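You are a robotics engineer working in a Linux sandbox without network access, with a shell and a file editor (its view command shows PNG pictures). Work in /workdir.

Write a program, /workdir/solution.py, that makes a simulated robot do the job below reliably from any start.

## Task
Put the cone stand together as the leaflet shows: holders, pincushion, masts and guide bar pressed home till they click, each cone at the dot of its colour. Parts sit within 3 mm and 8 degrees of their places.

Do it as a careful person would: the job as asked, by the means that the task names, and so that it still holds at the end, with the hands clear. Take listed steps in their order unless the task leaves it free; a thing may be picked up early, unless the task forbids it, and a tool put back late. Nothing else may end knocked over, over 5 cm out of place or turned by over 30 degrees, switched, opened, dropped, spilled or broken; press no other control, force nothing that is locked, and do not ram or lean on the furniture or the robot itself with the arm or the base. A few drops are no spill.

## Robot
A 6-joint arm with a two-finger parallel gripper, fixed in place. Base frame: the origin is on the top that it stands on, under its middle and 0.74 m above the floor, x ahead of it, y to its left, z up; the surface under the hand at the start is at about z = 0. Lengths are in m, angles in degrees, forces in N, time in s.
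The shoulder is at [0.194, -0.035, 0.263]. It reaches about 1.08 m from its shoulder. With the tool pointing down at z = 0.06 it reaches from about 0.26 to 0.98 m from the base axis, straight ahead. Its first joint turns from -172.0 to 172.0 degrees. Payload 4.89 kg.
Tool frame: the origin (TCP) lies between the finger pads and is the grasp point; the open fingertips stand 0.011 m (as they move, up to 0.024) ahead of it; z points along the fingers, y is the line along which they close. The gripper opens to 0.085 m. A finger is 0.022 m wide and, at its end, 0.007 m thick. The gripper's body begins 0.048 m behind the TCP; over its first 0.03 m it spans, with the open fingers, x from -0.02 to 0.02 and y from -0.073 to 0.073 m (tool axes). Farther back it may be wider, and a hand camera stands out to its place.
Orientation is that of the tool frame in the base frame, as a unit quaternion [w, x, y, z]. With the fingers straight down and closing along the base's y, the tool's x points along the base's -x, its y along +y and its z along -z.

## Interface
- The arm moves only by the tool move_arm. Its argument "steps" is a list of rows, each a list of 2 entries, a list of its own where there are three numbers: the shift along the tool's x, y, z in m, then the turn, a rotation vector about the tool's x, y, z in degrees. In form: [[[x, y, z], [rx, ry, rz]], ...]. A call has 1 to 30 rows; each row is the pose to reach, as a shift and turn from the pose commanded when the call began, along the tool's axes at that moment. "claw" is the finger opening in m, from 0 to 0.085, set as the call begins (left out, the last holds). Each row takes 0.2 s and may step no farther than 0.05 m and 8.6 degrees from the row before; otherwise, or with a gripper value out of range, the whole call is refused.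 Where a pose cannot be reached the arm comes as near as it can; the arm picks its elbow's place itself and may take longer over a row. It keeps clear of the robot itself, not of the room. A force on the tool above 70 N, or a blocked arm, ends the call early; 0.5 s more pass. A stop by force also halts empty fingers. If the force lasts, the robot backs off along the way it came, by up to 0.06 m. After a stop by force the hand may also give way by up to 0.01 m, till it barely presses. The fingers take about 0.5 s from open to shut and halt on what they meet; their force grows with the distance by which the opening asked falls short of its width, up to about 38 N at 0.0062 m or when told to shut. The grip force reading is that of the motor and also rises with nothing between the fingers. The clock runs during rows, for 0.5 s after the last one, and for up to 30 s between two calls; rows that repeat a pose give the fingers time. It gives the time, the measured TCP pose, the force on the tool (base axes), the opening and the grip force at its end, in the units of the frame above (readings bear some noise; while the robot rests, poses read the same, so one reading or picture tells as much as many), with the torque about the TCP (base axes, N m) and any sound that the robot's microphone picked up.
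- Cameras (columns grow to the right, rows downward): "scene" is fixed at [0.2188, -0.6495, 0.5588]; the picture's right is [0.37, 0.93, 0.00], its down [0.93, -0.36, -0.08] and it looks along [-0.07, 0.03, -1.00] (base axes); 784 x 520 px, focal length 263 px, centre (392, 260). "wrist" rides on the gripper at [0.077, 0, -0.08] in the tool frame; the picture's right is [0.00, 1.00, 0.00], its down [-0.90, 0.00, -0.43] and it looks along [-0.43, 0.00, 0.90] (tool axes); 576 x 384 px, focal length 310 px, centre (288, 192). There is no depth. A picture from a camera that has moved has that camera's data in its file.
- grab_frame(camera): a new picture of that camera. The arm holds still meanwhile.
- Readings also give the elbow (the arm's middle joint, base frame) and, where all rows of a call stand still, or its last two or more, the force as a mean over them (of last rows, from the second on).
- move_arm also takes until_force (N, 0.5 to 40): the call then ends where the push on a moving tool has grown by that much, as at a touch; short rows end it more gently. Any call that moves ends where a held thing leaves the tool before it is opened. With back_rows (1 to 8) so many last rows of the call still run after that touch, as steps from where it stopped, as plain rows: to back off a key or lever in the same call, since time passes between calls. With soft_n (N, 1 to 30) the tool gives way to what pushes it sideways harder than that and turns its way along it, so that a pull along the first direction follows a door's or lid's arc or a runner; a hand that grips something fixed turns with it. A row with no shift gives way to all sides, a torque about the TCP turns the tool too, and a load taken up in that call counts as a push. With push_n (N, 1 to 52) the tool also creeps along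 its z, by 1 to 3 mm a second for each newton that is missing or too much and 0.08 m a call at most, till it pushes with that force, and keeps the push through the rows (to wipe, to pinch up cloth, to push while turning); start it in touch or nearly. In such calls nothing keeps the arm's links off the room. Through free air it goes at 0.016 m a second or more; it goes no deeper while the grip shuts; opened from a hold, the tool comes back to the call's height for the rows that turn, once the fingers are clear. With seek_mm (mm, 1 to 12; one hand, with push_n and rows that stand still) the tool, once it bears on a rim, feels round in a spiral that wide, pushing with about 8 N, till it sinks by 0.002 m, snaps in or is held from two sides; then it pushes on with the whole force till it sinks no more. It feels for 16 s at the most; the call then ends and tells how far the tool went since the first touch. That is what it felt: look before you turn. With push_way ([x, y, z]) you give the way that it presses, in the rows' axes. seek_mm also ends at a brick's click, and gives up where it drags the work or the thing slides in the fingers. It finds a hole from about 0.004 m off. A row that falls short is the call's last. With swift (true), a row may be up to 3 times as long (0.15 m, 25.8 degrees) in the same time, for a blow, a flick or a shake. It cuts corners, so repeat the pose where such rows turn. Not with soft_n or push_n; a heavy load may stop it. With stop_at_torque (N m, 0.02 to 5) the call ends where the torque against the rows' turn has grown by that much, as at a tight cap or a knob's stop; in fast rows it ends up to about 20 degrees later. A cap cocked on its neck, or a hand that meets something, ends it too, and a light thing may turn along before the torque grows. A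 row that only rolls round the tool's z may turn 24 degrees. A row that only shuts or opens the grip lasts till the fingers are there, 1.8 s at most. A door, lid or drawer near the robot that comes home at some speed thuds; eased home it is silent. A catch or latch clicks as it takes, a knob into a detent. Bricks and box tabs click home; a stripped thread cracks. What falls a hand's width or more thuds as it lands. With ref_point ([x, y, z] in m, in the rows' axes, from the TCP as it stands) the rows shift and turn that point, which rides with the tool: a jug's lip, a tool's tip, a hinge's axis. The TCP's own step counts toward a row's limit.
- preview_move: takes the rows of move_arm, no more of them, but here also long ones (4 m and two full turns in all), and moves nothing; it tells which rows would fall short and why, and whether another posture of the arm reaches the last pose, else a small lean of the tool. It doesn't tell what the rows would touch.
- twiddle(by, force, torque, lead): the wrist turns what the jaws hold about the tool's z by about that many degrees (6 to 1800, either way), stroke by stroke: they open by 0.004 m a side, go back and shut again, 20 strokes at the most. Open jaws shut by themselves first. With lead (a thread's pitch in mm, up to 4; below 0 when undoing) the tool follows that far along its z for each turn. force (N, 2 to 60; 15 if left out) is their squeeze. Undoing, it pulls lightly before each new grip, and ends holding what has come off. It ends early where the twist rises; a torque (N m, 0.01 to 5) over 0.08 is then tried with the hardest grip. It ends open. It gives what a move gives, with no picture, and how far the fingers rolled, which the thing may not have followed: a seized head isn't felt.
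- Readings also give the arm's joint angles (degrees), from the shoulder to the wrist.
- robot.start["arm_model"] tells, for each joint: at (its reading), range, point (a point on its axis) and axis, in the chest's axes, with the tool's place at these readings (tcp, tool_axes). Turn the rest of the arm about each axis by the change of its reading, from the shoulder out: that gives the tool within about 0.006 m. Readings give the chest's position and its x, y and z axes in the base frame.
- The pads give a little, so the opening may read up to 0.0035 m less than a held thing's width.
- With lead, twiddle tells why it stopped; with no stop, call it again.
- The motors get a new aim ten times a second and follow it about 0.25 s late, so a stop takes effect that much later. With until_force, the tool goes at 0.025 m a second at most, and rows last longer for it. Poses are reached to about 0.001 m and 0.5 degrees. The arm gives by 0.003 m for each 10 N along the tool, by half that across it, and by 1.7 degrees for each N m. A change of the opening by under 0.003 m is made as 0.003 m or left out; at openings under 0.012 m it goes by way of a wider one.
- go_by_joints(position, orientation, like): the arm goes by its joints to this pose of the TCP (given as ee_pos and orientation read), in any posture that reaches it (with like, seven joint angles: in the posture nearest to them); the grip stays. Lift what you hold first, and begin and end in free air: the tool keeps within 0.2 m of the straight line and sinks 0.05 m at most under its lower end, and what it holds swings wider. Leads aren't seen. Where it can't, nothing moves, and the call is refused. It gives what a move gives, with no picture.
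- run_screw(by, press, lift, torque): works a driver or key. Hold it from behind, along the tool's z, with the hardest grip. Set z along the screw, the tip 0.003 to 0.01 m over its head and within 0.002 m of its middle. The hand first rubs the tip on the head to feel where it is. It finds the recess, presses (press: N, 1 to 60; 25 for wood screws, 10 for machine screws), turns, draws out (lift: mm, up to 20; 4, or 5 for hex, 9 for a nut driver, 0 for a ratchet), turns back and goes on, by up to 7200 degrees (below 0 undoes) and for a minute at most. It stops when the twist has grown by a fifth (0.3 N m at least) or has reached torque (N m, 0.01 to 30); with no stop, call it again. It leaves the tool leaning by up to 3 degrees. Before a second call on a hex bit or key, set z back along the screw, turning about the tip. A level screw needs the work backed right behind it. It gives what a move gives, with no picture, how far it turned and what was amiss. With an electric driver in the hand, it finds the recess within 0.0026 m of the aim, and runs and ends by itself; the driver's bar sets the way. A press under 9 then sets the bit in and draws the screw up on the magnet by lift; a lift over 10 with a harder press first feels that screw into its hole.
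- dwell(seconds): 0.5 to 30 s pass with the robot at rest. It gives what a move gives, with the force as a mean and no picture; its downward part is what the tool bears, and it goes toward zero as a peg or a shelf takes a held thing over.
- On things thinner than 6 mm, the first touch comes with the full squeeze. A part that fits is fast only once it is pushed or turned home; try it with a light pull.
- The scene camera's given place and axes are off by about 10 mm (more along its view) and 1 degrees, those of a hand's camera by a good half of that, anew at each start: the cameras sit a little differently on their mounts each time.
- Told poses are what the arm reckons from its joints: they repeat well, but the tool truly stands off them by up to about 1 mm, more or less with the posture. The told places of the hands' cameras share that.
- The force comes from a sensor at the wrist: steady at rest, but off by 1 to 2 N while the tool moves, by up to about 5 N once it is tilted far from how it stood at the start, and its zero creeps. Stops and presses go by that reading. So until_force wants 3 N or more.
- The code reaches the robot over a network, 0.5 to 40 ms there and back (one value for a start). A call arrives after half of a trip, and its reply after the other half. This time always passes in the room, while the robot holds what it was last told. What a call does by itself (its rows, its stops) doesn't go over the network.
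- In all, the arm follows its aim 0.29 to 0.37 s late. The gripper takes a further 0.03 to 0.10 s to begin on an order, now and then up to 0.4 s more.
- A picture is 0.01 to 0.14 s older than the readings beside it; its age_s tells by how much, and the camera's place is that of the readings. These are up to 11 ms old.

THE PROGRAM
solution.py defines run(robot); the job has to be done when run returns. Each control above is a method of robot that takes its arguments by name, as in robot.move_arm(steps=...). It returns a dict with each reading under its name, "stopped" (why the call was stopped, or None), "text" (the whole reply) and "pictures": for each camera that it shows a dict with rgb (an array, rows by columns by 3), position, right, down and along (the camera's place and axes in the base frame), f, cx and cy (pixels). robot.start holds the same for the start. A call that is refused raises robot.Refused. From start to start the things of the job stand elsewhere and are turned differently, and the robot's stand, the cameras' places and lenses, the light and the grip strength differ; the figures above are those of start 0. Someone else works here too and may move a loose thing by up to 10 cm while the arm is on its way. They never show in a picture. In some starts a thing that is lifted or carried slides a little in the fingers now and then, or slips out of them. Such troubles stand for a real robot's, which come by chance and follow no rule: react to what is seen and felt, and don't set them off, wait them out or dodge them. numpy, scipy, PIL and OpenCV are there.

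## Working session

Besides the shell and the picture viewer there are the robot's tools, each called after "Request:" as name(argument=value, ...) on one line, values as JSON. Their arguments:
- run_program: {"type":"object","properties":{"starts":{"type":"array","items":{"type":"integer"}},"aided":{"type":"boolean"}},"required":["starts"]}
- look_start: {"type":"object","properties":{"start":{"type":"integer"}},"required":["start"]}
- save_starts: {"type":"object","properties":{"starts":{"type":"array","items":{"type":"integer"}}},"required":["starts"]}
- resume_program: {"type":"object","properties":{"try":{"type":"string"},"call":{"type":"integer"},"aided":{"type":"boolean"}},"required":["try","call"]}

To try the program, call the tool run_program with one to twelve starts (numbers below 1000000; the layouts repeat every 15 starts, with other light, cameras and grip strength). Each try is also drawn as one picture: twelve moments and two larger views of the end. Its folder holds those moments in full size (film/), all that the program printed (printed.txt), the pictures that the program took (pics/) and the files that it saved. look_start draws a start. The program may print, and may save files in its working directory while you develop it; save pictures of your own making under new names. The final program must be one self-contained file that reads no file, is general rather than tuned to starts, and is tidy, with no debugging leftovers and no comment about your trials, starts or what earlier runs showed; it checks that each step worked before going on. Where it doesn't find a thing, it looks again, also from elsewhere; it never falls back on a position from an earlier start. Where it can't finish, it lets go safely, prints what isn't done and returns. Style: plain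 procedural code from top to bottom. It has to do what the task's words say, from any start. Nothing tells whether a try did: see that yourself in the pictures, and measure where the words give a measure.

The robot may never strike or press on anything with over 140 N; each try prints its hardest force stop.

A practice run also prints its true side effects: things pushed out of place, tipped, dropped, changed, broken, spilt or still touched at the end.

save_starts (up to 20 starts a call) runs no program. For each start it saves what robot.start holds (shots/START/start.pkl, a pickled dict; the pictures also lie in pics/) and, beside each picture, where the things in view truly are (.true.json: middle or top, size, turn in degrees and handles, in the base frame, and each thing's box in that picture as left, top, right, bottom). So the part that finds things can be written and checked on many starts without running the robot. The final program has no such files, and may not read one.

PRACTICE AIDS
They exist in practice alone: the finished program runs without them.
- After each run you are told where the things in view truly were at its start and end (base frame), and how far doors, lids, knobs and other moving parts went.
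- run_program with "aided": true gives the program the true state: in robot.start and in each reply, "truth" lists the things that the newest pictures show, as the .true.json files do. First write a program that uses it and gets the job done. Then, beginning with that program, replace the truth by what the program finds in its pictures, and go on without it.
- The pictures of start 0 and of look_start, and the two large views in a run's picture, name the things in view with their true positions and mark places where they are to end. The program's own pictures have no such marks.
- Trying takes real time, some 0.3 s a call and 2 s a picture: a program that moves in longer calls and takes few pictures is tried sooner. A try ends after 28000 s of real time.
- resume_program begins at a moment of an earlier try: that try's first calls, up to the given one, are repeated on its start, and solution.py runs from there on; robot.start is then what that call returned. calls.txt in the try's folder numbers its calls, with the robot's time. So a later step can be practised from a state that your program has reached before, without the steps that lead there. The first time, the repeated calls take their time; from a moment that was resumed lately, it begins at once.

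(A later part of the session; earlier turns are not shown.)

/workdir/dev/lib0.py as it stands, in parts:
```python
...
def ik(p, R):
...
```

View /workdir/tmp/a.png

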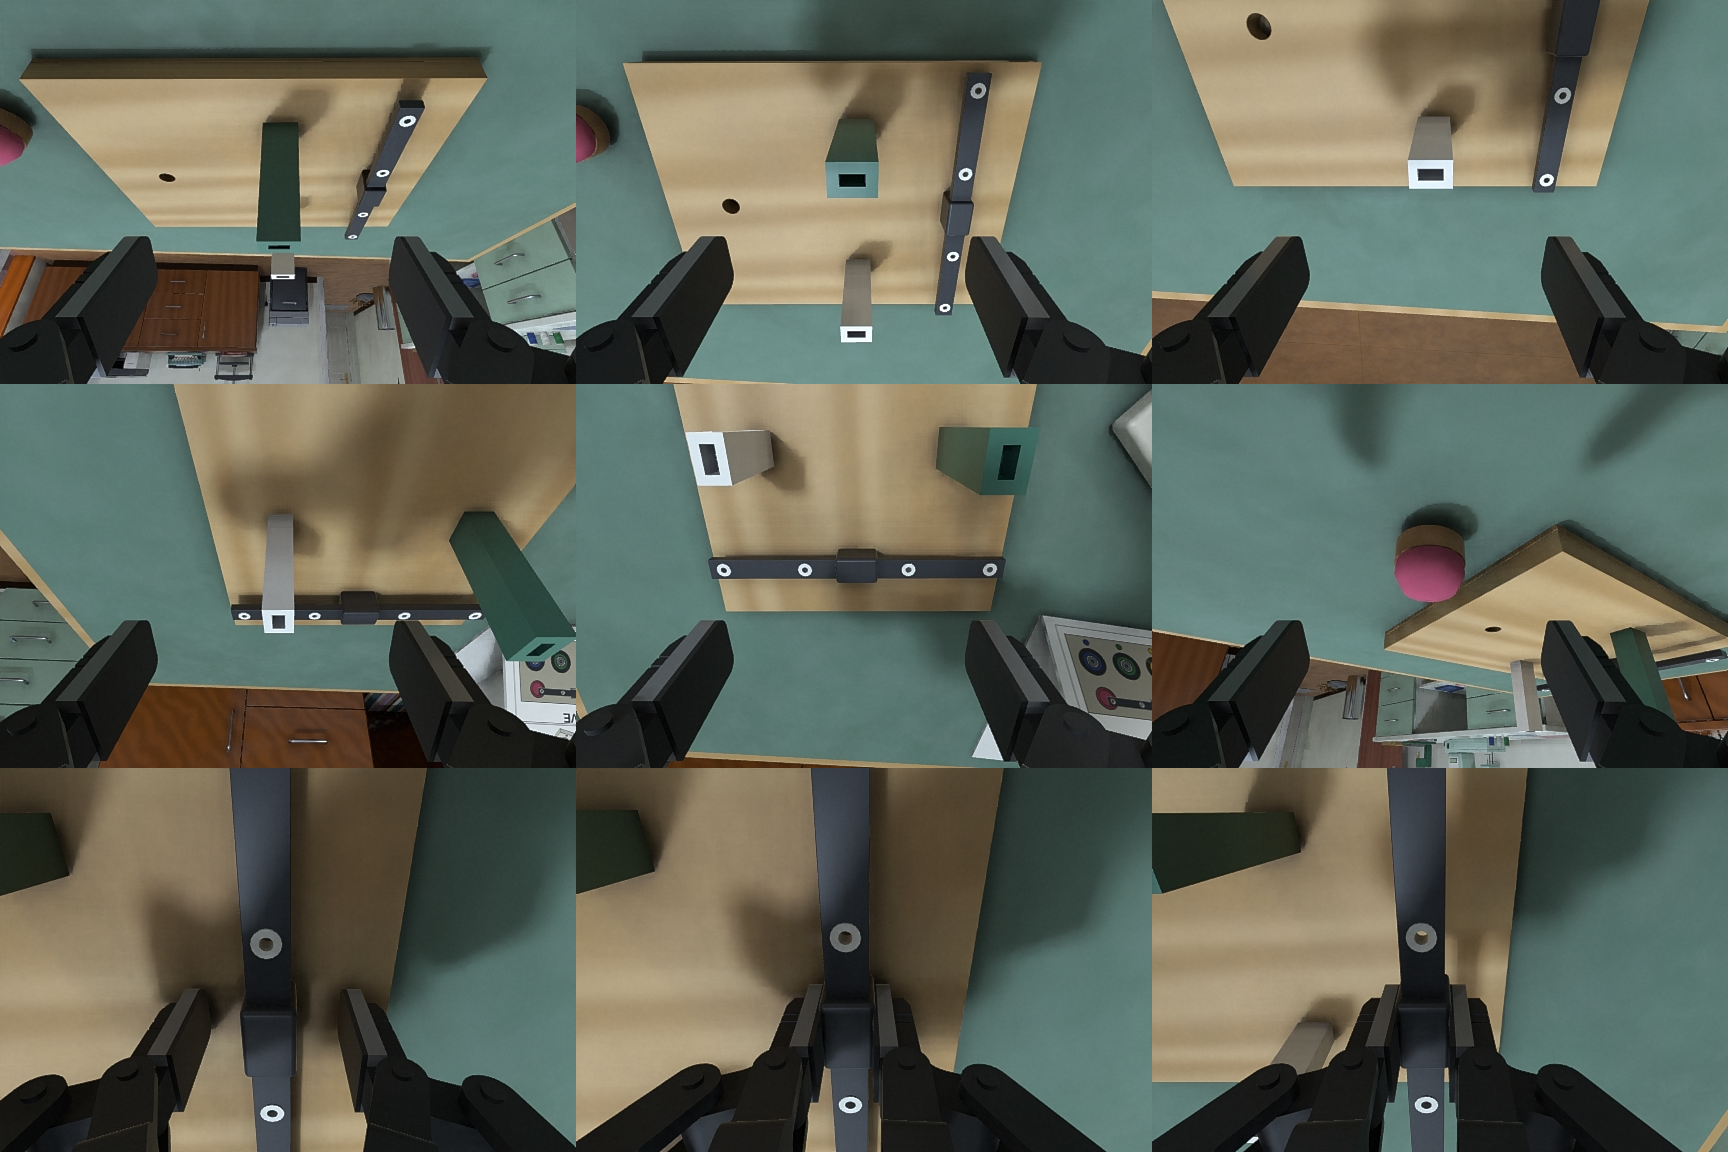

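View /workdir/tmp/b.png

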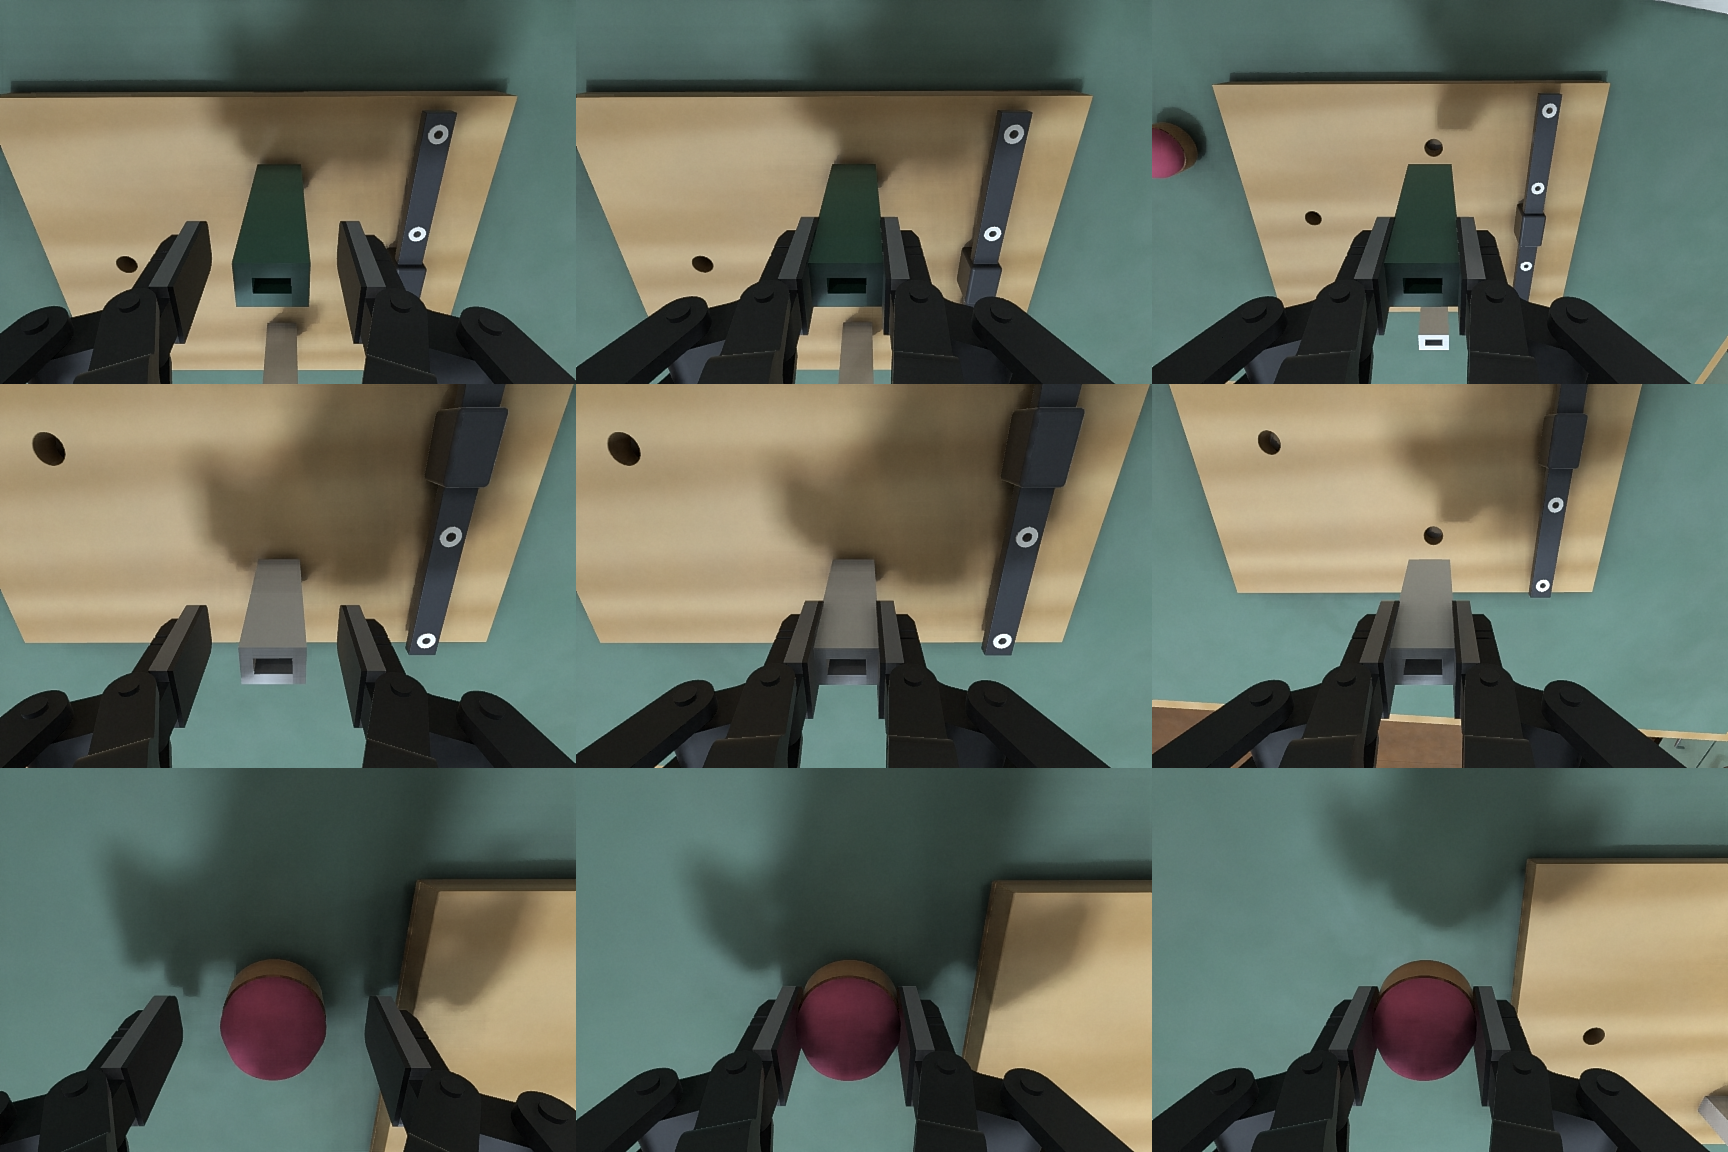

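View /workdir/tmp/c.png

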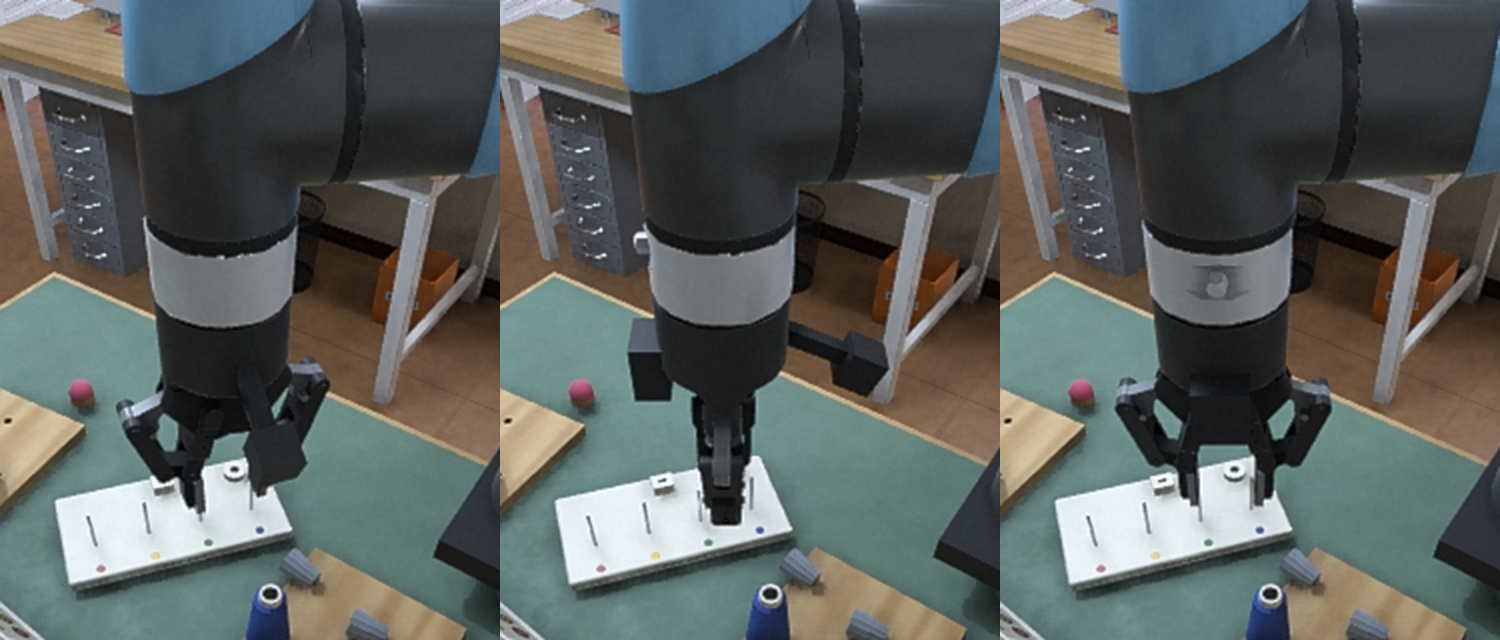

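```bash
cd /workdir; cat > dev/vz.py <<'EOF'
import numpy as np, cv2, pickle, json
def cam_of(p): return np.array(p['position'], float), np.array([p['right'], p['down'], p['along']], float), p['f'], p['cx'], p['cy']
def proj(p, X):
    o, R, f, cx, cy = cam_of(p); c = (np.asarray(X, float) - o) @ R.T
    return c[..., :2] / c[..., 2:] * f + [cx, cy]
def back(p, uv, z):
    o, R, f, cx, cy = cam_of(p); d = np.array([(uv[0] - cx) / f, (uv[1] - cy) / f, 1]) @ R
    return o + d * (z - o[2]) / d[2]
def ortho(p, z, x0, x1, y0, y1, res):
    X, Y = np.meshgrid(np.arange(x0, x1, res), np.arange(y1, y0, -res))
    uv = proj(p, np.dstack([X, Y, np.full_like(X, z)])).astype(np.float32) - .5
    return cv2.remap(p['rgb'], uv[..., 0], uv[..., 1], cv2.INTER_CUBIC)
def start(s): return pickle.load(open(f'/workdir/shots/{s}/start.pkl', 'rb'))
def save(n, im): cv2.imwrite(f'/workdir/tmp/{n}.png', np.ascontiguousarray(im[..., ::-1]))
def tile(ims, cols):
    h = max(i.shape[0] for i in ims); w = max(i.shape[1] for i in ims)
    W = np.zeros((h * ((len(ims) + cols - 1) // cols), w * cols, 3), np.uint8)
    for k, i in enumerate(ims): W[k // cols * h:k // cols * h + i.shape[0], k % cols * w:k % cols * w + i.shape[1]] = i
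    return W
EOF
cd dev; python3 - <<'EOF'
from vz import *
ims=[]
for s in (0,5,6,9,13,1):
    im=ortho(start(s)['pictures']['scene'],0.1,-0.3,0.3,-0.3,0.3,0.0012)
    im=(255*(im/255.)**0.6).astype(np.uint8)
    for k in range(0,500,1):
        if abs((k*0.0012+0.0006)%0.05-0.0006)<0.0006: im[k,::4]=(255,255,0); im[::4,k]=(255,255,0)
    im[250,::2]=(255,0,0); im[::2,250]=(255,0,0)
    ims.append(im)
save('a',tile(ims,3))
EOF
```

```text
(no output)
```

View /workdir/tmp/a.png

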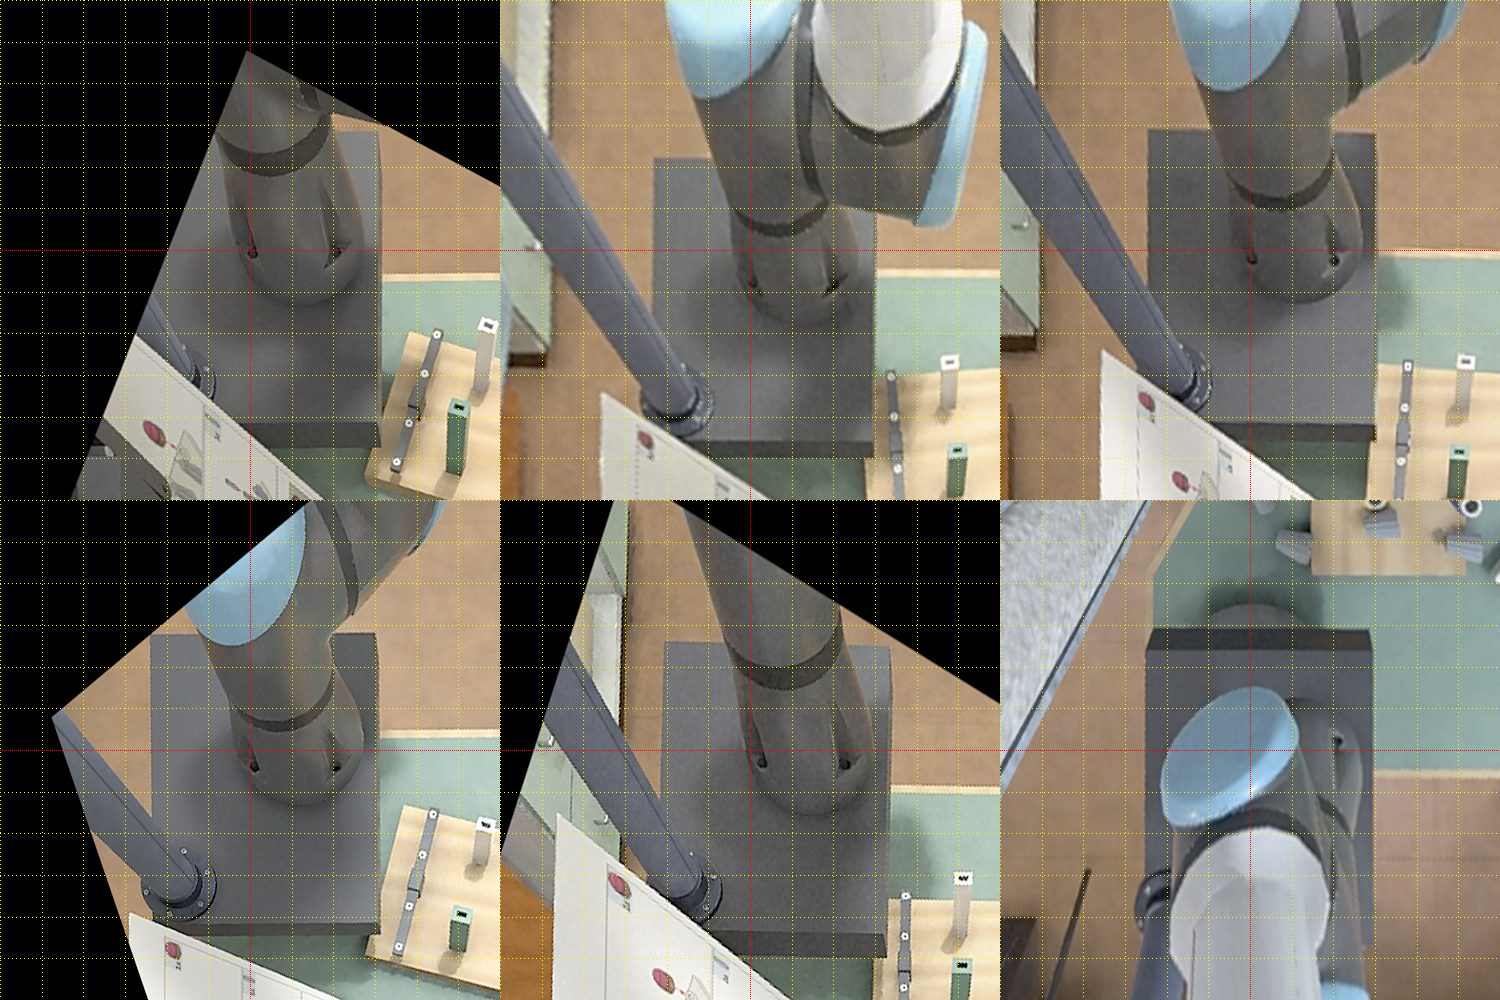

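```bash
cd /workdir; cat > dev/m1_geom.py <<'EOF'
"""Put the cone stand together: holders, pincushion, cones, masts and guide bar."""
import itertools

import cv2
import numpy as np
from scipy.optimize import least_squares
from scipy.spatial.transform import Rotation

UP = np.array([0., 0., 1.])
DOWN = np.diag([-1., 1., -1.])      # tool axes with the fingers straight down
S = {}                              # what is known of the robot and of the table


class Trouble(Exception):
    """A step did not work out; the caller may look again and try anew."""


# ---------------------------------------------------------------- small geometry

def unit(v):
    v = np.asarray(v, float)
    return v / np.maximum(np.linalg.norm(v, axis=-1, keepdims=True), 1e-12)


def turn(axis, degrees):
    """Rotation matrices about the x, y or z axis, for one angle or an array of them."""
    a = np.radians(np.asarray(degrees, float))
    i, j, k = {'x': (0, 1, 2), 'y': (1, 2, 0), 'z': (2, 0, 1)}[axis]
    R = np.zeros(a.shape + (3, 3))
    R[..., i, i] = 1
    R[..., j, j] = R[..., k, k] = np.cos(a)
    R[..., k, j] = np.sin(a)
    R[..., j, k] = -np.sin(a)
    return R


def from_rotvec(v):
    return cv2.Rodrigues(np.asarray(v, float))[0]


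def to_rotvec(R):
    return Rotation.from_matrix(R).as_rotvec()


def swing(a, b):
    """The shortest rotation that takes direction a to direction b."""
    axis = np.cross(a, b)
    if np.linalg.norm(axis) < 1e-9:
        axis = np.cross(a, [0.6, 0.8, 0.01]) * 1e-12
    return from_rotvec(axis / np.linalg.norm(axis) * np.arctan2(np.linalg.norm(axis), np.dot(a, b)))


def angle(a, b):
    return np.degrees(np.arccos(np.clip(np.dot(unit(a), unit(b)), -1, 1)))


def heading(v):
    return np.degrees(np.arctan2(v[1], v[0]))


def pose(p, R=np.eye(3)):
    """4 x 4 poses from places and rotation matrices (single ones or stacks)."""
    p, R = np.asarray(p, float), np.asarray(R, float)
    T = np.zeros(np.broadcast_shapes(p.shape[:-1], R.shape[:-2]) + (4, 4))
    T[..., :3, :3], T[..., :3, 3], T[..., 3, 3] = R, p, 1
    return T


def inverse(T):
    return np.linalg.inv(T)


def apply(T, points):
    return np.asarray(points, float) @ T[:3, :3].T + T[:3, 3]


def shifted(T, offset):
    return pose(T[..., :3, 3] + offset, T[..., :3, :3])


def nudged(T, change):
    """T after a shift and a turn (six numbers) along its own axes."""
    return T @ pose(change[:3], from_rotvec(change[3:]))
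EOF
cat > dev/m2_shapes.py <<'EOF'


# ---------------------------------------------------------------- the things' shapes
# A shape is a list of solids in the thing's own frame, whose origin is the middle of the face that it seats on.
# ('box', middle, size) or ('round', (x, y), [(radius, height), ...]), a convex solid of revolution.

PLATE_TOP = 0.018
PINS = [(x, -0.025) for x in (-0.102, -0.034, 0.034, 0.102)]
CONE_COLOURS = ('red', 'yellow', 'green', 'blue')
SHAPES = {
    'holder': [('round', (0, 0), [(0.017, 0), (0.0105, 0.044)])],
    'cone': [('round', (0, 0), [(0.026, 0), (0.017, 0.088)]), ('round', (0, 0), [(0.012, 0.088), (0.012, 0.098)])],
    'pincushion': [('round', (0, 0), [(0.019, 0), (0.019, 0.02), (0.01, 0.031)]), ('round', (0, 0), [(0.005, -0.01), (0.005, 0)])],
    'lower mast': [('box', (0, 0, 0.0425), (0.024, 0.018, 0.085))],
    'upper mast': [('box', (0, 0, 0.035), (0.021, 0.015, 0.07))],
    'guide bar': [('box', (0, 0, 0.011), (0.028, 0.018, 0.022)), ('box', (0, 0, 0.01), (0.2, 0.012, 0.006))],
    'base': [('box', (0, 0, PLATE_TOP / 2), (0.29, 0.145, PLATE_TOP))] + [('round', p, [(0.0025, 0), (0.0025, 0.084)]) for p in PINS],
    'cone board': [('box', (0, 0, 0.0045), (0.21, 0.27, 0.009))],
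    'mast board': [('box', (0, 0, 0.0095), (0.21, 0.27, 0.019))],
    'leaflet': [('box', (0, 0, 0), (0.42, 0.3, 0.004))],
    'robot stand': [('box', (0.015, -0.04, 0.085), (0.275, 0.345, 0.032)),
                    ('round', (0, 0), [(0.11, 0), (0.11, 0.08)]),
                    ('round', (0.06, 0), [(0.07, 0.1), (0.065, 0.33)]),
                    ('round', (-0.085, -0.17), [(0.035, 0.1), (0.035, 1.0)])],
}


def distance_to(thing, points):
    """Distance from points to a thing; below zero inside it."""
    local = (points - thing['T'][:3, 3]) @ thing['T'][:3, :3]
    nearest = np.full(local.shape[:-1], np.inf)
    for form, at, size in SHAPES[thing['shape']]:
        if form == 'box':
            over = np.abs(local - at) - np.array(size) / 2
        else:
            radius, height = np.array(size).T
            side = np.hypot(local[..., 0] - at[0], local[..., 1] - at[1]) - np.interp(local[..., 2], height, radius)
            over = np.stack([side, np.maximum(height[0] - local[..., 2], local[..., 2] - height[-1])], -1)
        nearest = np.minimum(nearest, np.linalg.norm(np.maximum(over, 0), axis=-1) + np.minimum(over.max(-1), 0))
    return nearest


def skin(shape, spacing=0.008):
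    """Points spread over a shape's surface."""
    points = []
    for form, at, size in SHAPES[shape]:
        if form == 'box':
            axes = [np.linspace(-0.5, 0.5, int(s / spacing) + 2) for s in size]
            grid = np.stack(np.meshgrid(*axes), -1).reshape(-1, 3)
            points.append(grid[np.abs(grid).max(1) > 0.499] * size + at)
        else:
            radius, height = np.array(size).T
            for h in np.linspace(height[0], height[-1], int(np.ptp(height) / spacing) + 2):
                around = turn('z', np.arange(0, 360, 22.5))[:, :, 0]
                points.append(around * np.interp(h, height, radius) + [at[0], at[1], h])
    return np.vstack(points)
EOF
cat > dev/m3_arm.py <<'EOF'


# ---------------------------------------------------------------- the arm and the room it needs

SHOULDER = np.array([0.06, 0, 0.263])
UPPER_ARM, FOREARM, SIDE_STEP, WRIST_LINK, HAND_LENGTH = 0.425, 0.392, 0.134, 0.1, 0.242
JOINT_RANGE = np.array([[-165, 165], [-90, 108], [12, 160], [-60, 268], [14, 166], [-171, 171]])
OPEN = 0.085


def joints(T):
    """Joint angles for tool poses, in the posture that the arm starts in; NaN where out of reach."""
    w = T[..., :3, 3] - HAND_LENGTH * T[..., :3, 2] - SHOULDER
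    with np.errstate(invalid='ignore'):
        out = np.sqrt(w[..., 0] ** 2 + w[..., 1] ** 2 - SIDE_STEP ** 2)
        pan = np.arctan2(w[..., 1], w[..., 0]) - np.arctan2(SIDE_STEP, out)
        M = turn('z', -np.degrees(pan)) @ T[..., :3, :3] @ DOWN
        pitch = np.arctan2(M[..., 0, 2], M[..., 2, 2])
        x, z = out - WRIST_LINK * np.cos(pitch), w[..., 2] + WRIST_LINK * np.sin(pitch)
        elbow = np.arccos((x * x + z * z - UPPER_ARM ** 2 - FOREARM ** 2) / (2 * UPPER_ARM * FOREARM))
        lift = np.arctan2(x, z) - np.arctan2(FOREARM * np.sin(elbow), UPPER_ARM + FOREARM * np.cos(elbow))
        return np.degrees(np.stack([pan, lift, elbow, lift + elbow - pitch, np.arccos(np.clip(-M[..., 1, 2], -1, 1)),
                                    -np.arctan2(M[..., 1, 0], M[..., 1, 1])], -1))


def tool_axes(q):
    pitch = q[..., 1] + q[..., 2] - q[..., 3]
    return turn('z', q[..., 0]) @ turn('y', pitch) @ turn('x', 90 - q[..., 4]) @ turn('z', -q[..., 5]) @ DOWN


def in_reach(T):
    q = joints(T)
    return ((q > JOINT_RANGE[:, 0]) & (q < JOINT_RANGE[:, 1])).all(-1)


def fingertip(opening):
    """How far the fingertips stand ahead of the TCP at this opening."""
    return np.sqrt(0.0571 ** 2 - (opening / 2 - 0.005) ** 2) - 0.0327


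def hand_balls(opening):
    """Balls (x, y, z, radius) in the tool frame that fill the fingers, the gripper and its camera."""
    tip, y = fingertip(opening), opening / 2
    half = [(x, y + 0.0035, tip - 0.0035 - back, 0.0035) for x in (-0.0075, 0, 0.0075) for back in np.linspace(0, 0.03, 6)]
    half += [(x, y + out, tip, 0) for x in (-0.011, 0.011) for out in (0, 0.007)]
    half += [(x, y + 0.004 + r, tip - back, r) for x in (-0.005, 0.005) for back, r in ((0.014, 0.005), (0.024, 0.007), (0.036, 0.009))]
    for share in (0, 0.33, 0.67, 1):
        half += [(x, (y + 0.014) * (1 - share) + 0.06 * share, (tip - 0.048) * (1 - share) - 0.058 * share, 0.012) for x in (-0.008, 0.008)]
    half += [(0, side, -0.068, 0.021) for side in (0.012, 0.034, 0.054)]
    balls = half + [(x, -y, z, r) for x, y, z, r in half]
    balls += [(0, 0, z, 0.042) for z in (-0.112, -0.14, -0.17, -0.2, -0.23, -0.26)]
    lens = S['mount'][:3, 3]
    balls += [(lens[0] + 0.006, 0, lens[2] - 0.015, 0.027), (0.055, 0, -0.11, 0.015), (-0.04, 0, -0.108, 0.029)]
    return np.array(balls)


def arm_balls(T):
    """Middles and radii of balls along the wrist and the forearm, for a stack of tool poses."""
    q = joints(T)
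    plane = turn('z', q[:, 0])
    side = plane[:, :, 1]
    link = (plane @ turn('y', q[:, 1] + q[:, 2] - q[:, 3]))[:, :, 0]
    elbow = SHOULDER + UPPER_ARM * (plane @ turn('y', q[:, 1]))[:, :, 2] + 0.007 * side
    second = T[:, :3, 3] - HAND_LENGTH * T[:, :3, 2] - WRIST_LINK * link
    first = second - 0.127 * side
    middles = [second + link * s for s in (-0.02, 0.02, 0.06)] + [first + side * s for s in (-0.02, 0.02, 0.06, 0.095)]
    middles += [first + (elbow - first) * s for s in np.linspace(0.1, 0.7, 7)]
    return np.stack(middles, 1), np.full(len(middles), 0.049)


def room_for(T, middles, radii, things):
    """The least gap between a stack of ball sets and the table or these things."""
    gap = (middles[..., 2] - radii).min(1)
    for thing in things:
        gap = np.minimum(gap, (distance_to(thing, middles) - radii).min(1))
    return gap


def clearance(T, opening, skip=(), load=None):
    """The least gap that hand, arm and a load (points in the tool frame) keep at each pose; -1 if out of reach."""
    T = T.reshape(-1, 4, 4)
    gap = np.full(len(T), -1.)
    good = in_reach(T)
    T = T[good]
    balls = hand_balls(opening)
    if load is not None:
        balls = np.vstack([balls, np.c_[load, np.zeros(len(load))]])
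    middles, radii = arm_balls(T)
    middles = np.concatenate([balls[:, :3] @ T[:, :3, :3].transpose(0, 2, 1) + T[:, None, :3, 3], middles], 1)
    things = [t for t in S['things'] if t['T'] is not None and not any(t is s for s in skip)]
    gap[good] = room_for(T, middles, np.r_[balls[:, 3], radii], things)
    return gap


# ---------------------------------------------------------------- moving

def note(reply):
    """Keep a reply's readings."""
    w, x, y, z = reply['orientation']
    S['at'] = pose(reply['ee_pos'], Rotation.from_quat([x, y, z, w]).as_matrix())
    S['force'], S['width'], S['reply'] = np.array(reply['wrist_force']), reply['grip_width'], reply
    return reply


def as_rows(way):
    steps = inverse(S['aim']) @ np.array(way)
    return [[T[:3, 3].tolist(), np.degrees(to_rotvec(T[:3, :3])).tolist()] for T in steps]


def follow(way, **options):
    """Go through these poses, a row for each. Tells whether the tool got to the last."""
    if 'claw' in options:
        S['opening'] = options['claw']
    for k in range(0, len(way), 30):
        part = way[k:k + 30]
        reply = note(S['robot'].move_arm(steps=as_rows(part), **options))
        if reply['stopped'] or np.linalg.norm(S['at'][:3, 3] - part[-1][:3, 3]) > 0.006 or 'out of reach' in reply['text']:
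            print(reply['text'])
            S['aim'] = S['at']
            return False
        S['aim'] = part[-1]
    return True


def line(start, end, step=0.04):
    """Poses from start to end: the TCP goes straight and the wrist's joints turn evenly."""
    q0, q1 = joints(start), joints(end)
    if not np.isfinite([q0, q1]).all():
        return np.array([end])
    share = np.linspace(0, 1, 41)[:, None]
    axes = tool_axes(q0 + (q1 - q0) * share)
    fastest = np.degrees(np.linalg.norm(to_rotvec(axes[:-1].transpose(0, 2, 1) @ axes[1:]), axis=1)).max()
    rows = int(max(np.linalg.norm(end[:3, 3] - start[:3, 3]) / step, fastest * 40 / 8)) + 1
    share = np.arange(1, rows + 1)[:, None] / rows
    return pose(start[:3, 3] + (end[:3, 3] - start[:3, 3]) * share, tool_axes(q0 + (q1 - q0) * share))


def load_points():
    held = S['held']
    return None if held is None else apply(held['grip'], skin(held['shape'], 0.012))


def routes(start, end):
    """Ways from start to end as lists of corners, the shortest first."""
    yield [end]
    mid = (start[:3, 3] + end[:3, 3]) / 2 - SHOULDER
    outward = unit([mid[0], mid[1], 0])
    for height in (0.15, 0.2, 0.26, 0.32, 0.38):
        a, b = (shifted(T, UP * max(height - T[2, 3], 0)) for T in (start, end))
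        yield [a, b, end]
        for reach in (0.55, 0.42, 0.68):
            via = pose(SHOULDER * [1, 1, 0] + outward * reach + UP * height, tool_axes((joints(start) + joints(end)) / 2))
            yield [via, end]
            yield [a, via, b, end]
            yield [a, via, end]
            yield [via, b, end]


def travel(end, opening=None):
    """Go to a pose through free air."""
    start = S['aim']
    width = max(S['width'], opening or 0)
    skip, load = [S['held']], load_points()
    ends = clearance(np.array([start, end]), width, skip, load)
    for margin in (0.025, 0.012, 0.004):
        for corners in routes(start, end):
            legs = list(zip([start] + corners, corners))
            fine = np.concatenate([line(a, b, 0.015) for a, b in legs])
            away = [np.linalg.norm(fine[:, :3, 3] - T[:3, 3], axis=1) for T in (start, end)]
            needed = np.minimum(margin, np.minimum(ends[0] - 0.002 + away[0] / 5, ends[1] - 0.002 + away[1] / 5))
            if not in_reach(fine[away[0] > 0.03]).all() or (clearance(fine, width, skip, load) < needed).any():
                continue
            way = np.concatenate([line(a, b) for a, b in legs if not np.allclose(a, b)] or [[end]])
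            if follow(way, **({} if opening is None else {'claw': opening})):
                return
            raise Trouble('the arm was stopped on its way')
    raise Trouble('there is no free way')


def camera_pose(picture):
    """The camera's pose as told: x to the picture's right, y down, z along its view."""
    axes = np.array([picture['right'], picture['down'], picture['along']], float).T
    return pose(picture['position'], Rotation.from_matrix(axes).as_matrix())


def view_pose(target, azimuth, elevation, distance):
    """Tool poses from which the hand's camera looks at the target, along this azimuth and this far down."""
    slant = angle(S['mount'][:3, 2], UP)
    R = turn('z', azimuth) @ turn('y', np.asarray(elevation) + slant - 90) @ DOWN
    offset = S['mount'][:3, 3] + S['mount'][:3, 2] * np.asarray(distance)[..., None]
    return pose(target - (R @ offset[..., None])[..., 0], R)
EOF
cat > dev/e4.py <<'EOF'


import pickle, json
def truth_things(truth):
    out = []
    for t in truth:
        n, c = t['name'], np.array(t['centre']); R = turn('z', t['yaw'])
        if 'leaflet' in n:
            out.append(dict(name='leaflet', shape='leaflet', T=pose(c, R @ turn('x', 54)))); continue
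        shape = 'cone' if 'overlock' in n else 'base' if 'base' in n else [k for k in SHAPES if k in n and k != 'cone'][0]
        z0 = t['foot_top_z'][0] if t['tilt'] == 0 else 0
        if 'mast' in shape and 'board' not in shape or 'bar' in shape: z0 = 0.019
        out.append(dict(name=n, shape=shape, T=pose([c[0], c[1], z0], R), c=c))
    return out

def snap(tag):
    r = S['robot'].grab_frame(camera='wrist')
    S['log'].append(dict(tag=tag, pic=r['pictures']['wrist'], at=S['at'], aim=S['aim'], width=S['width'], truth=r.get('truth')))
    for t in r.get('truth') or []:
        if not any(u['name'] == t['name'] and np.linalg.norm(np.array(u['centre']) - t['centre']) < 0.005 for u in S['truth']):
            S['truth'].append(t); S['things'] += truth_things([t])

def best_view(target, azs, els, dists, last=None):
    G = np.array(list(itertools.product(azs, els, dists)), float)
    T = view_pose(target, G[:, 0], G[:, 1], G[:, 2])
    ok = clearance(T, OPEN) > 0.02
    return T[np.argmax(ok)] if ok.any() else None

def run(robot):
    note(robot.start)
    S.update(robot=robot, aim=S['at'], held=None, opening=OPEN, log=[], truth=list(robot.start['truth']))
    S['mount'] = inverse(S['at']) @ camera_pose(robot.start['pictures']['wrist'])
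    S['things'] = [dict(name='robot stand', shape='robot stand', T=np.eye(4))] + truth_things(S['truth'])
    base = [t for t in S['things'] if t['shape'] == 'base'][0]
    a0 = -55 if base['c'][1] < 0 else 50
    follow(line(S['aim'], pose([*S['aim'][:2, 3], 0.37], S['aim'][:3, :3])))
    for reach, back, offs in ((0.72, 0, (-45, -15, 15, 45)), (0.36, 180, (45, 15, -15, -45))):
        for o in offs:
            a = a0 + o
            T = best_view(SHOULDER * [1, 1, 0] + reach * turn('z', a)[:, 0], [a + back + d for d in (0, 20, -20)], [75, 70, 64], [0.48])
            if T is None: print('no survey view', a, reach); continue
            try: travel(T); snap('survey')
            except Trouble as e: print(e)
    yaw = heading(base['T'][:3, 0])
    for az, el, d in ((90, 64, 0.24), (0, 80, 0.3), (-90, 64, 0.24), (180, 55, 0.3), (90, 45, 0.26), (-90, 85, 0.24)):
        T = best_view(apply(base['T'], [0, 0, 0.02]), [yaw + az + k for k in (0, 15, -15, 30, -30)], [el, 64], [d, d + 0.04])
        if T is None: print('no base view', az); continue
        try: travel(T); snap('base')
        except Trouble as e: print(e)
    for t in list(S['things']):
        if t['shape'] in ('robot stand', 'base', 'leaflet') or 'board' in t['shape']: continue
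        if t['shape'] == 'cone' and t['T'][2, 3] > 0.005 and 'green' not in t['name']: continue
        a = heading(t['c'] - SHOULDER)
        for az in ((0, 90) if np.hypot(*(t['c'] - SHOULDER)[:2]) > 0.4 else (180, 110)):
            T = best_view(t['c'], [a + az + k for k in (0, 20, -20, 40, -40, 180)], [64, 55, 75, 45], [0.21, 0.25, 0.3])
            if T is None: print('no view', t['name']); continue
            try: travel(T); snap(t['name'])
            except Trouble as e: print(t['name'], e)
    pickle.dump(dict(log=S['log'], truth=S['truth'], mount=S['mount'], scene=robot.start['pictures']['scene']), open('data.pkl', 'wb'))
EOF
cat dev/m1_geom.py dev/m2_shapes.py dev/m3_arm.py dev/e4.py > solution.py; python3 - <<'EOF'
exec(open('/workdir/solution.py').read())
d=pickle.load(open('/workdir/shots/0/start.pkl','rb')); note(d); print(joints(S['at']), d['joint angles'])
T=pose([0.3,-0.4,0.2], turn('x',20)@turn('y',15)@turn('z',40)@DOWN); q=joints(T); print(q, np.abs(tool_axes(q)-T[:3,:3]).max())
exec(open('/workdir/dev/lib0.py').read()); print(ik(T[:3,3],T[:3,:3]))
EOF
```

```text
[-104.64005961    9.27351884  102.25427326  111.5277921    90.
 -104.64005961] [-104.6, 9.3, 0.0, 102.2, 111.5, 90.0, -104.7]
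[ -71.42669851   17.50711028  104.66102057   98.61875573   98.05430005
 -112.40476913] 2.220446049250313e-16
[ -71.42669851   17.50711028  104.66102057   98.61875573   98.05430005
 -112.40476913]
```

```bash
cd /workdir; sed -i 's/(0.42, 0.3, 0.004)/(0.42, 0.328, 0.004)/' dev/m2_shapes.py; cat dev/m1_geom.py dev/m2_shapes.py dev/m3_arm.py dev/e4.py > solution.py
```

```text
(no output)
```

Request:
run_program(starts=[0,1,14], aided=true)

```text
start 0: the program crashed; ended at 56 s after 30 calls; force stops 0; side effects: none; picture: runs/007_start0/film.png
truly, at the start (base frame, m): cone stand base middle [0.222, -0.48, 0.042], turned -69.0 degrees; red overlock cone middle [0.161, -0.738, 0.058], turned 78.0 degrees; yellow overlock cone middle [0.202, -0.822, 0.058], turned 157.0 degrees; green overlock cone middle [0.049, -0.848, 0.022], turned 93.0 degrees; blue overlock cone middle [0.235, -0.717, 0.058], turned 180.0 degrees; cone holder middle [0.36, -0.831, 0.031], turned -180.0 degrees; cone holder middle [0.36, -0.699, 0.031], turned 180.0 degrees; cone holder middle [0.3, -0.857, 0.024], turned 61.0 degrees; cone holder middle [0.31, -0.746, 0.024], turned 80.0 degrees; green lower mast middle [0.247, -0.201, 0.055], turned 163.0 degrees; white upper mast middle [0.283, -0.087, 0.048], turned 163.0 degrees; thread guide bar middle [0.194, -0.122, 0.024], turned 73.0 degrees; pink pincushion middle [0.361, -0.174, 0.03], turned 163.0 degrees; cone stand leaflet middle [-0.024, -0.456, 0.133], turned 90.0 degrees; cone board middle [0.26, -0.765, 0.005], turned 90.0 degrees
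truly, at the end (base frame, m): cone stand base middle [0.222, -0.48, 0.042], turned -69.0 degrees; red overlock cone middle [0.161, -0.738, 0.058], turned 78.0 degrees; yellow overlock cone middle [0.202, -0.822, 0.058], turned 157.0 degrees; green overlock cone middle [0.049, -0.848, 0.022], turned 93.0 degrees; blue overlock cone middle [0.235, -0.717, 0.058], turned 180.0 degrees; cone holder middle [0.36, -0.831, 0.031], turned -180.0 degrees; cone holder middle [0.36, -0.699, 0.031], turned 180.0 degrees; cone holder middle [0.3, -0.857, 0.024], turned 61.0 degrees; cone holder middle [0.31, -0.746, 0.024], turned 80.0 degrees; green lower mast middle [0.247, -0.201, 0.055], turned 163.0 degrees; white upper mast middle [0.283, -0.087, 0.048], turned 163.0 degrees; thread guide bar middle [0.194, -0.122, 0.024], turned 73.0 degrees; pink pincushion middle [0.361, -0.174, 0.03], turned 163.0 degrees; cone board middle [0.26, -0.765, 0.005], turned 90.0 degrees; vinyl record middle [-0.057, -1.14, 0.168], turned -180.0 degrees; cone stand leaflet middle [-0.024, -0.456, 0.133], turned 90.0 degrees
time_s: 5.1
ee_pos: [-0.0531, -0.6476, 0.3679]
orientation: [-0.057, 0.758, 0.645, 0.069]
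wrist_force: [-0.8, -0.2, -0.8]
wrist_torque: [0.03, -0.13, 0.0]
grip_width: 0.0852
grasp_force: 0.1
joint angles: [-111.0, 27.7, 0.0, 64.6, 82.2, 91.9, -11.6]
elbow: [-0.0041, -0.187, 0.639]
out of reach, approached as far as the arm can: row 14 (row 14: the arm would meet the robot's body; short by 0.003 m and 1.0 degrees)
joints allow a turn about the tool's z of: [0.0, -160.0]
chest position: [0.0001, 0.0001, 0.2631]
chest axes: [[1.0, 0.0, 0.0], [0.0, 1.0, 0.0], [0.0, 0.0, 1.0]]
the arm was stopped on its way
no survey view -100 0.36
Traceback (most recent call last):
  File "solution.py", line 387, in run
    try: travel(T); snap(t['name'])
                    ~~~~^^^^^^^^^^^
  File "solution.py", line 351, in snap
    S['truth'].append(t); S['things'] += truth_things([t])
                                         ~~~~~~~~~~~~^^^^^
  File "solution.py", line 340, in truth_things
    shape = 'cone' if 'overlock' in n else 'base' if 'base' in n else [k for k in SHAPES if k in n and k != 'cone'][0]
                                                                      ~~~~~~~~~~~~~~~~~~~~~~~~~~~~~~~~~~~~~~~~~~~~~^^^
IndexError: list index out of range

start 1: the program crashed; ended at 12 s after 9 calls; force stops 0; side effects: none; picture: runs/007_start1/film.png
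truly, at the start (base frame, m): cone stand base middle [0.47, 0.228, 0.042], turned -128.0 degrees; red overlock cone middle [0.233, 0.39, 0.058], turned 90.0 degrees; yellow overlock cone middle [0.152, 0.312, 0.058], turned -16.0 degrees; green overlock cone middle [0.137, 0.39, 0.058], turned 90.0 degrees; blue overlock cone middle [0.265, 0.303, 0.058], turned -81.0 degrees; cone holder middle [0.057, 0.202, 0.018], turned -141.0 degrees; cone holder middle [0.281, 0.205, 0.024], turned 120.0 degrees; cone holder middle [0.013, 0.268, 0.015], turned 29.0 degrees; cone holder middle [0.174, 0.232, 0.024], turned 141.0 degrees; green lower mast middle [0.717, 0.319, 0.055], turned 95.0 degrees; white upper mast middle [0.837, 0.329, 0.048], turned 95.0 degrees; thread guide bar middle [0.77, 0.399, 0.024], turned 5.0 degrees; pink pincushion middle [0.736, 0.118, 0.021], turned -136.0 degrees; cone stand leaflet middle [0.407, 0.555, 0.133], turned -4.0 degrees; mast board middle [0.778, 0.309, 0.01], turned 5.0 degrees
truly, at the end (base frame, m): vinyl record middle [-0.19, 0.662, 0.168], turned 90.0 degrees; vinyl record middle [-0.19, 0.607, 0.168], turned 90.0 degrees; vinyl record middle [-0.19, 0.772, 0.168], turned 90.0 degrees; vinyl single middle [-0.183, 0.72, 0.099], turned -180.0 degrees; record rack middle [-0.19, 0.72, 0.05], turned 90.0 degrees
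Traceback (most recent call last):
  File "solution.py", line 372, in run
    try: travel(T); snap('survey')
                    ~~~~^^^^^^^^^^
  File "solution.py", line 351, in snap
    S['truth'].append(t); S['things'] += truth_things([t])
                                         ~~~~~~~~~~~~^^^^^
  File "solution.py", line 340, in truth_things
    shape = 'cone' if 'overlock' in n else 'base' if 'base' in n else [k for k in SHAPES if k in n and k != 'cone'][0]
                                                                      ~~~~~~~~~~~~~~~~~~~~~~~~~~~~~~~~~~~~~~~~~~~~~^^^
IndexError: list index out of range

start 14: the program crashed; ended at 55 s after 30 calls; force stops 0; side effects: none; picture: runs/007_start14/film.png
truly, at the start (base frame, m): cone stand base middle [0.312, -0.474, 0.042], turned 175.0 degrees; red overlock cone middle [0.16, -0.717, 0.058], turned -180.0 degrees; yellow overlock cone middle [0.235, -0.813, 0.058], turned -180.0 degrees; green overlock cone middle [0.062, -0.814, 0.022], turned -90.0 degrees; blue overlock cone middle [0.164, -0.596, 0.022], turned -164.0 degrees; cone holder middle [0.36, -0.831, 0.031], turned -180.0 degrees; cone holder middle [0.369, -0.674, 0.024], turned -146.0 degrees; cone holder middle [0.31, -0.823, 0.024], turned -1.0 degrees; cone holder middle [0.274, -0.739, 0.024], turned -154.0 degrees; green lower mast middle [0.257, -0.226, 0.055], turned -177.0 degrees; white upper mast middle [0.251, -0.106, 0.048], turned -177.0 degrees; thread guide bar middle [0.179, -0.17, 0.024], turned 93.0 degrees; pink pincushion middle [0.47, -0.145, 0.021], turned 114.0 degrees; cone stand leaflet middle [-0.013, -0.502, 0.133], turned 92.0 degrees; cone board middle [0.26, -0.765, 0.005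], turned 90.0 degrees
truly, at the end (base frame, m): cone stand base middle [0.312, -0.474, 0.042], turned 175.0 degrees; red overlock cone middle [0.197, -0.761, 0.058], turned -180.0 degrees; yellow overlock cone middle [0.235, -0.813, 0.058], turned -180.0 degrees; green overlock cone middle [0.062, -0.814, 0.022], turned -90.0 degrees; blue overlock cone middle [0.164, -0.596, 0.022], turned -164.0 degrees; cone holder middle [0.36, -0.831, 0.031], turned -180.0 degrees; cone holder middle [0.368, -0.671, 0.023], turned 163.0 degrees; cone holder middle [0.311, -0.82, 0.023], turned 50.0 degrees; cone holder middle [0.273, -0.738, 0.024], turned 167.0 degrees; green lower mast middle [0.257, -0.226, 0.055], turned -177.0 degrees; white upper mast middle [0.251, -0.106, 0.048], turned -177.0 degrees; thread guide bar middle [0.179, -0.17, 0.024], turned 93.0 degrees; pink pincushion middle [0.47, -0.145, 0.021], turned 114.0 degrees; cone board middle [0.26, -0.765, 0.005], turned 90.0 degrees; cone stand leaflet middle [-0.013, -0.502, 0.133], turned 92.0 degrees; record rack middle [-0.17, -1.14, 0.05], turned -180.0 degrees
no survey view -100 0.36
Traceback (most recent call last):
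  File "solution.py", line 387, in run
    try: travel(T); snap(t['name'])
                    ~~~~^^^^^^^^^^^
  File "solution.py", line 351, in snap
    S['truth'].append(t); S['things'] += truth_things([t])
                                         ~~~~~~~~~~~~^^^^^
  File "solution.py", line 340, in truth_things
    shape = 'cone' if 'overlock' in n else 'base' if 'base' in n else [k for k in SHAPES if k in n and k != 'cone'][0]
                                                                      ~~~~~~~~~~~~~~~~~~~~~~~~~~~~~~~~~~~~~~~~~~~~~^^^
IndexError: list index out of range
```

```bash
cd /workdir; python3 - <<'EOF'
import re
s=open('dev/m3_arm.py').read()
s=s.replace("for s in np.linspace(0.1, 0.7, 7)]","for s in np.linspace(0.1, 1, 10)]")
open('dev/m3_arm.py','w').write(s)
s=open('dev/e4.py').read()
s=s.replace("        if 'leaflet' in n:","        if 'vinyl' in n or 'record' in n: continue\n        if 'leaflet' in n:")
s=s.replace("        shape = 'cone' if","        if not any(k in n for k in SHAPES): print('other', t); continue\n        shape = 'cone' if")
s=s.replace("(-45, -15, 15, 45)), (0.36, 180, (45, 15, -15, -45))","(-36, -12, 12, 36)), (0.34, 180, (45, 15, -15, -35))")
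s=s.replace("        if not any(u['name'] == t['name'] and","        if t['name'] != 'cone holder': S['things'] = [u for u in S['things'] if u['name'] != t['name']] + truth_things([t]); S['truth'] = [u for u in S['truth'] if u['name'] != t['name']] + [t]\n        if not any(u['name'] == t['name'] and")
open('dev/e4.py','w').write(s)
EOF
cat dev/m1_geom.py dev/m2_shapes.py dev/m3_arm.py dev/e4.py > solution.py
```

```text
(no output)
```

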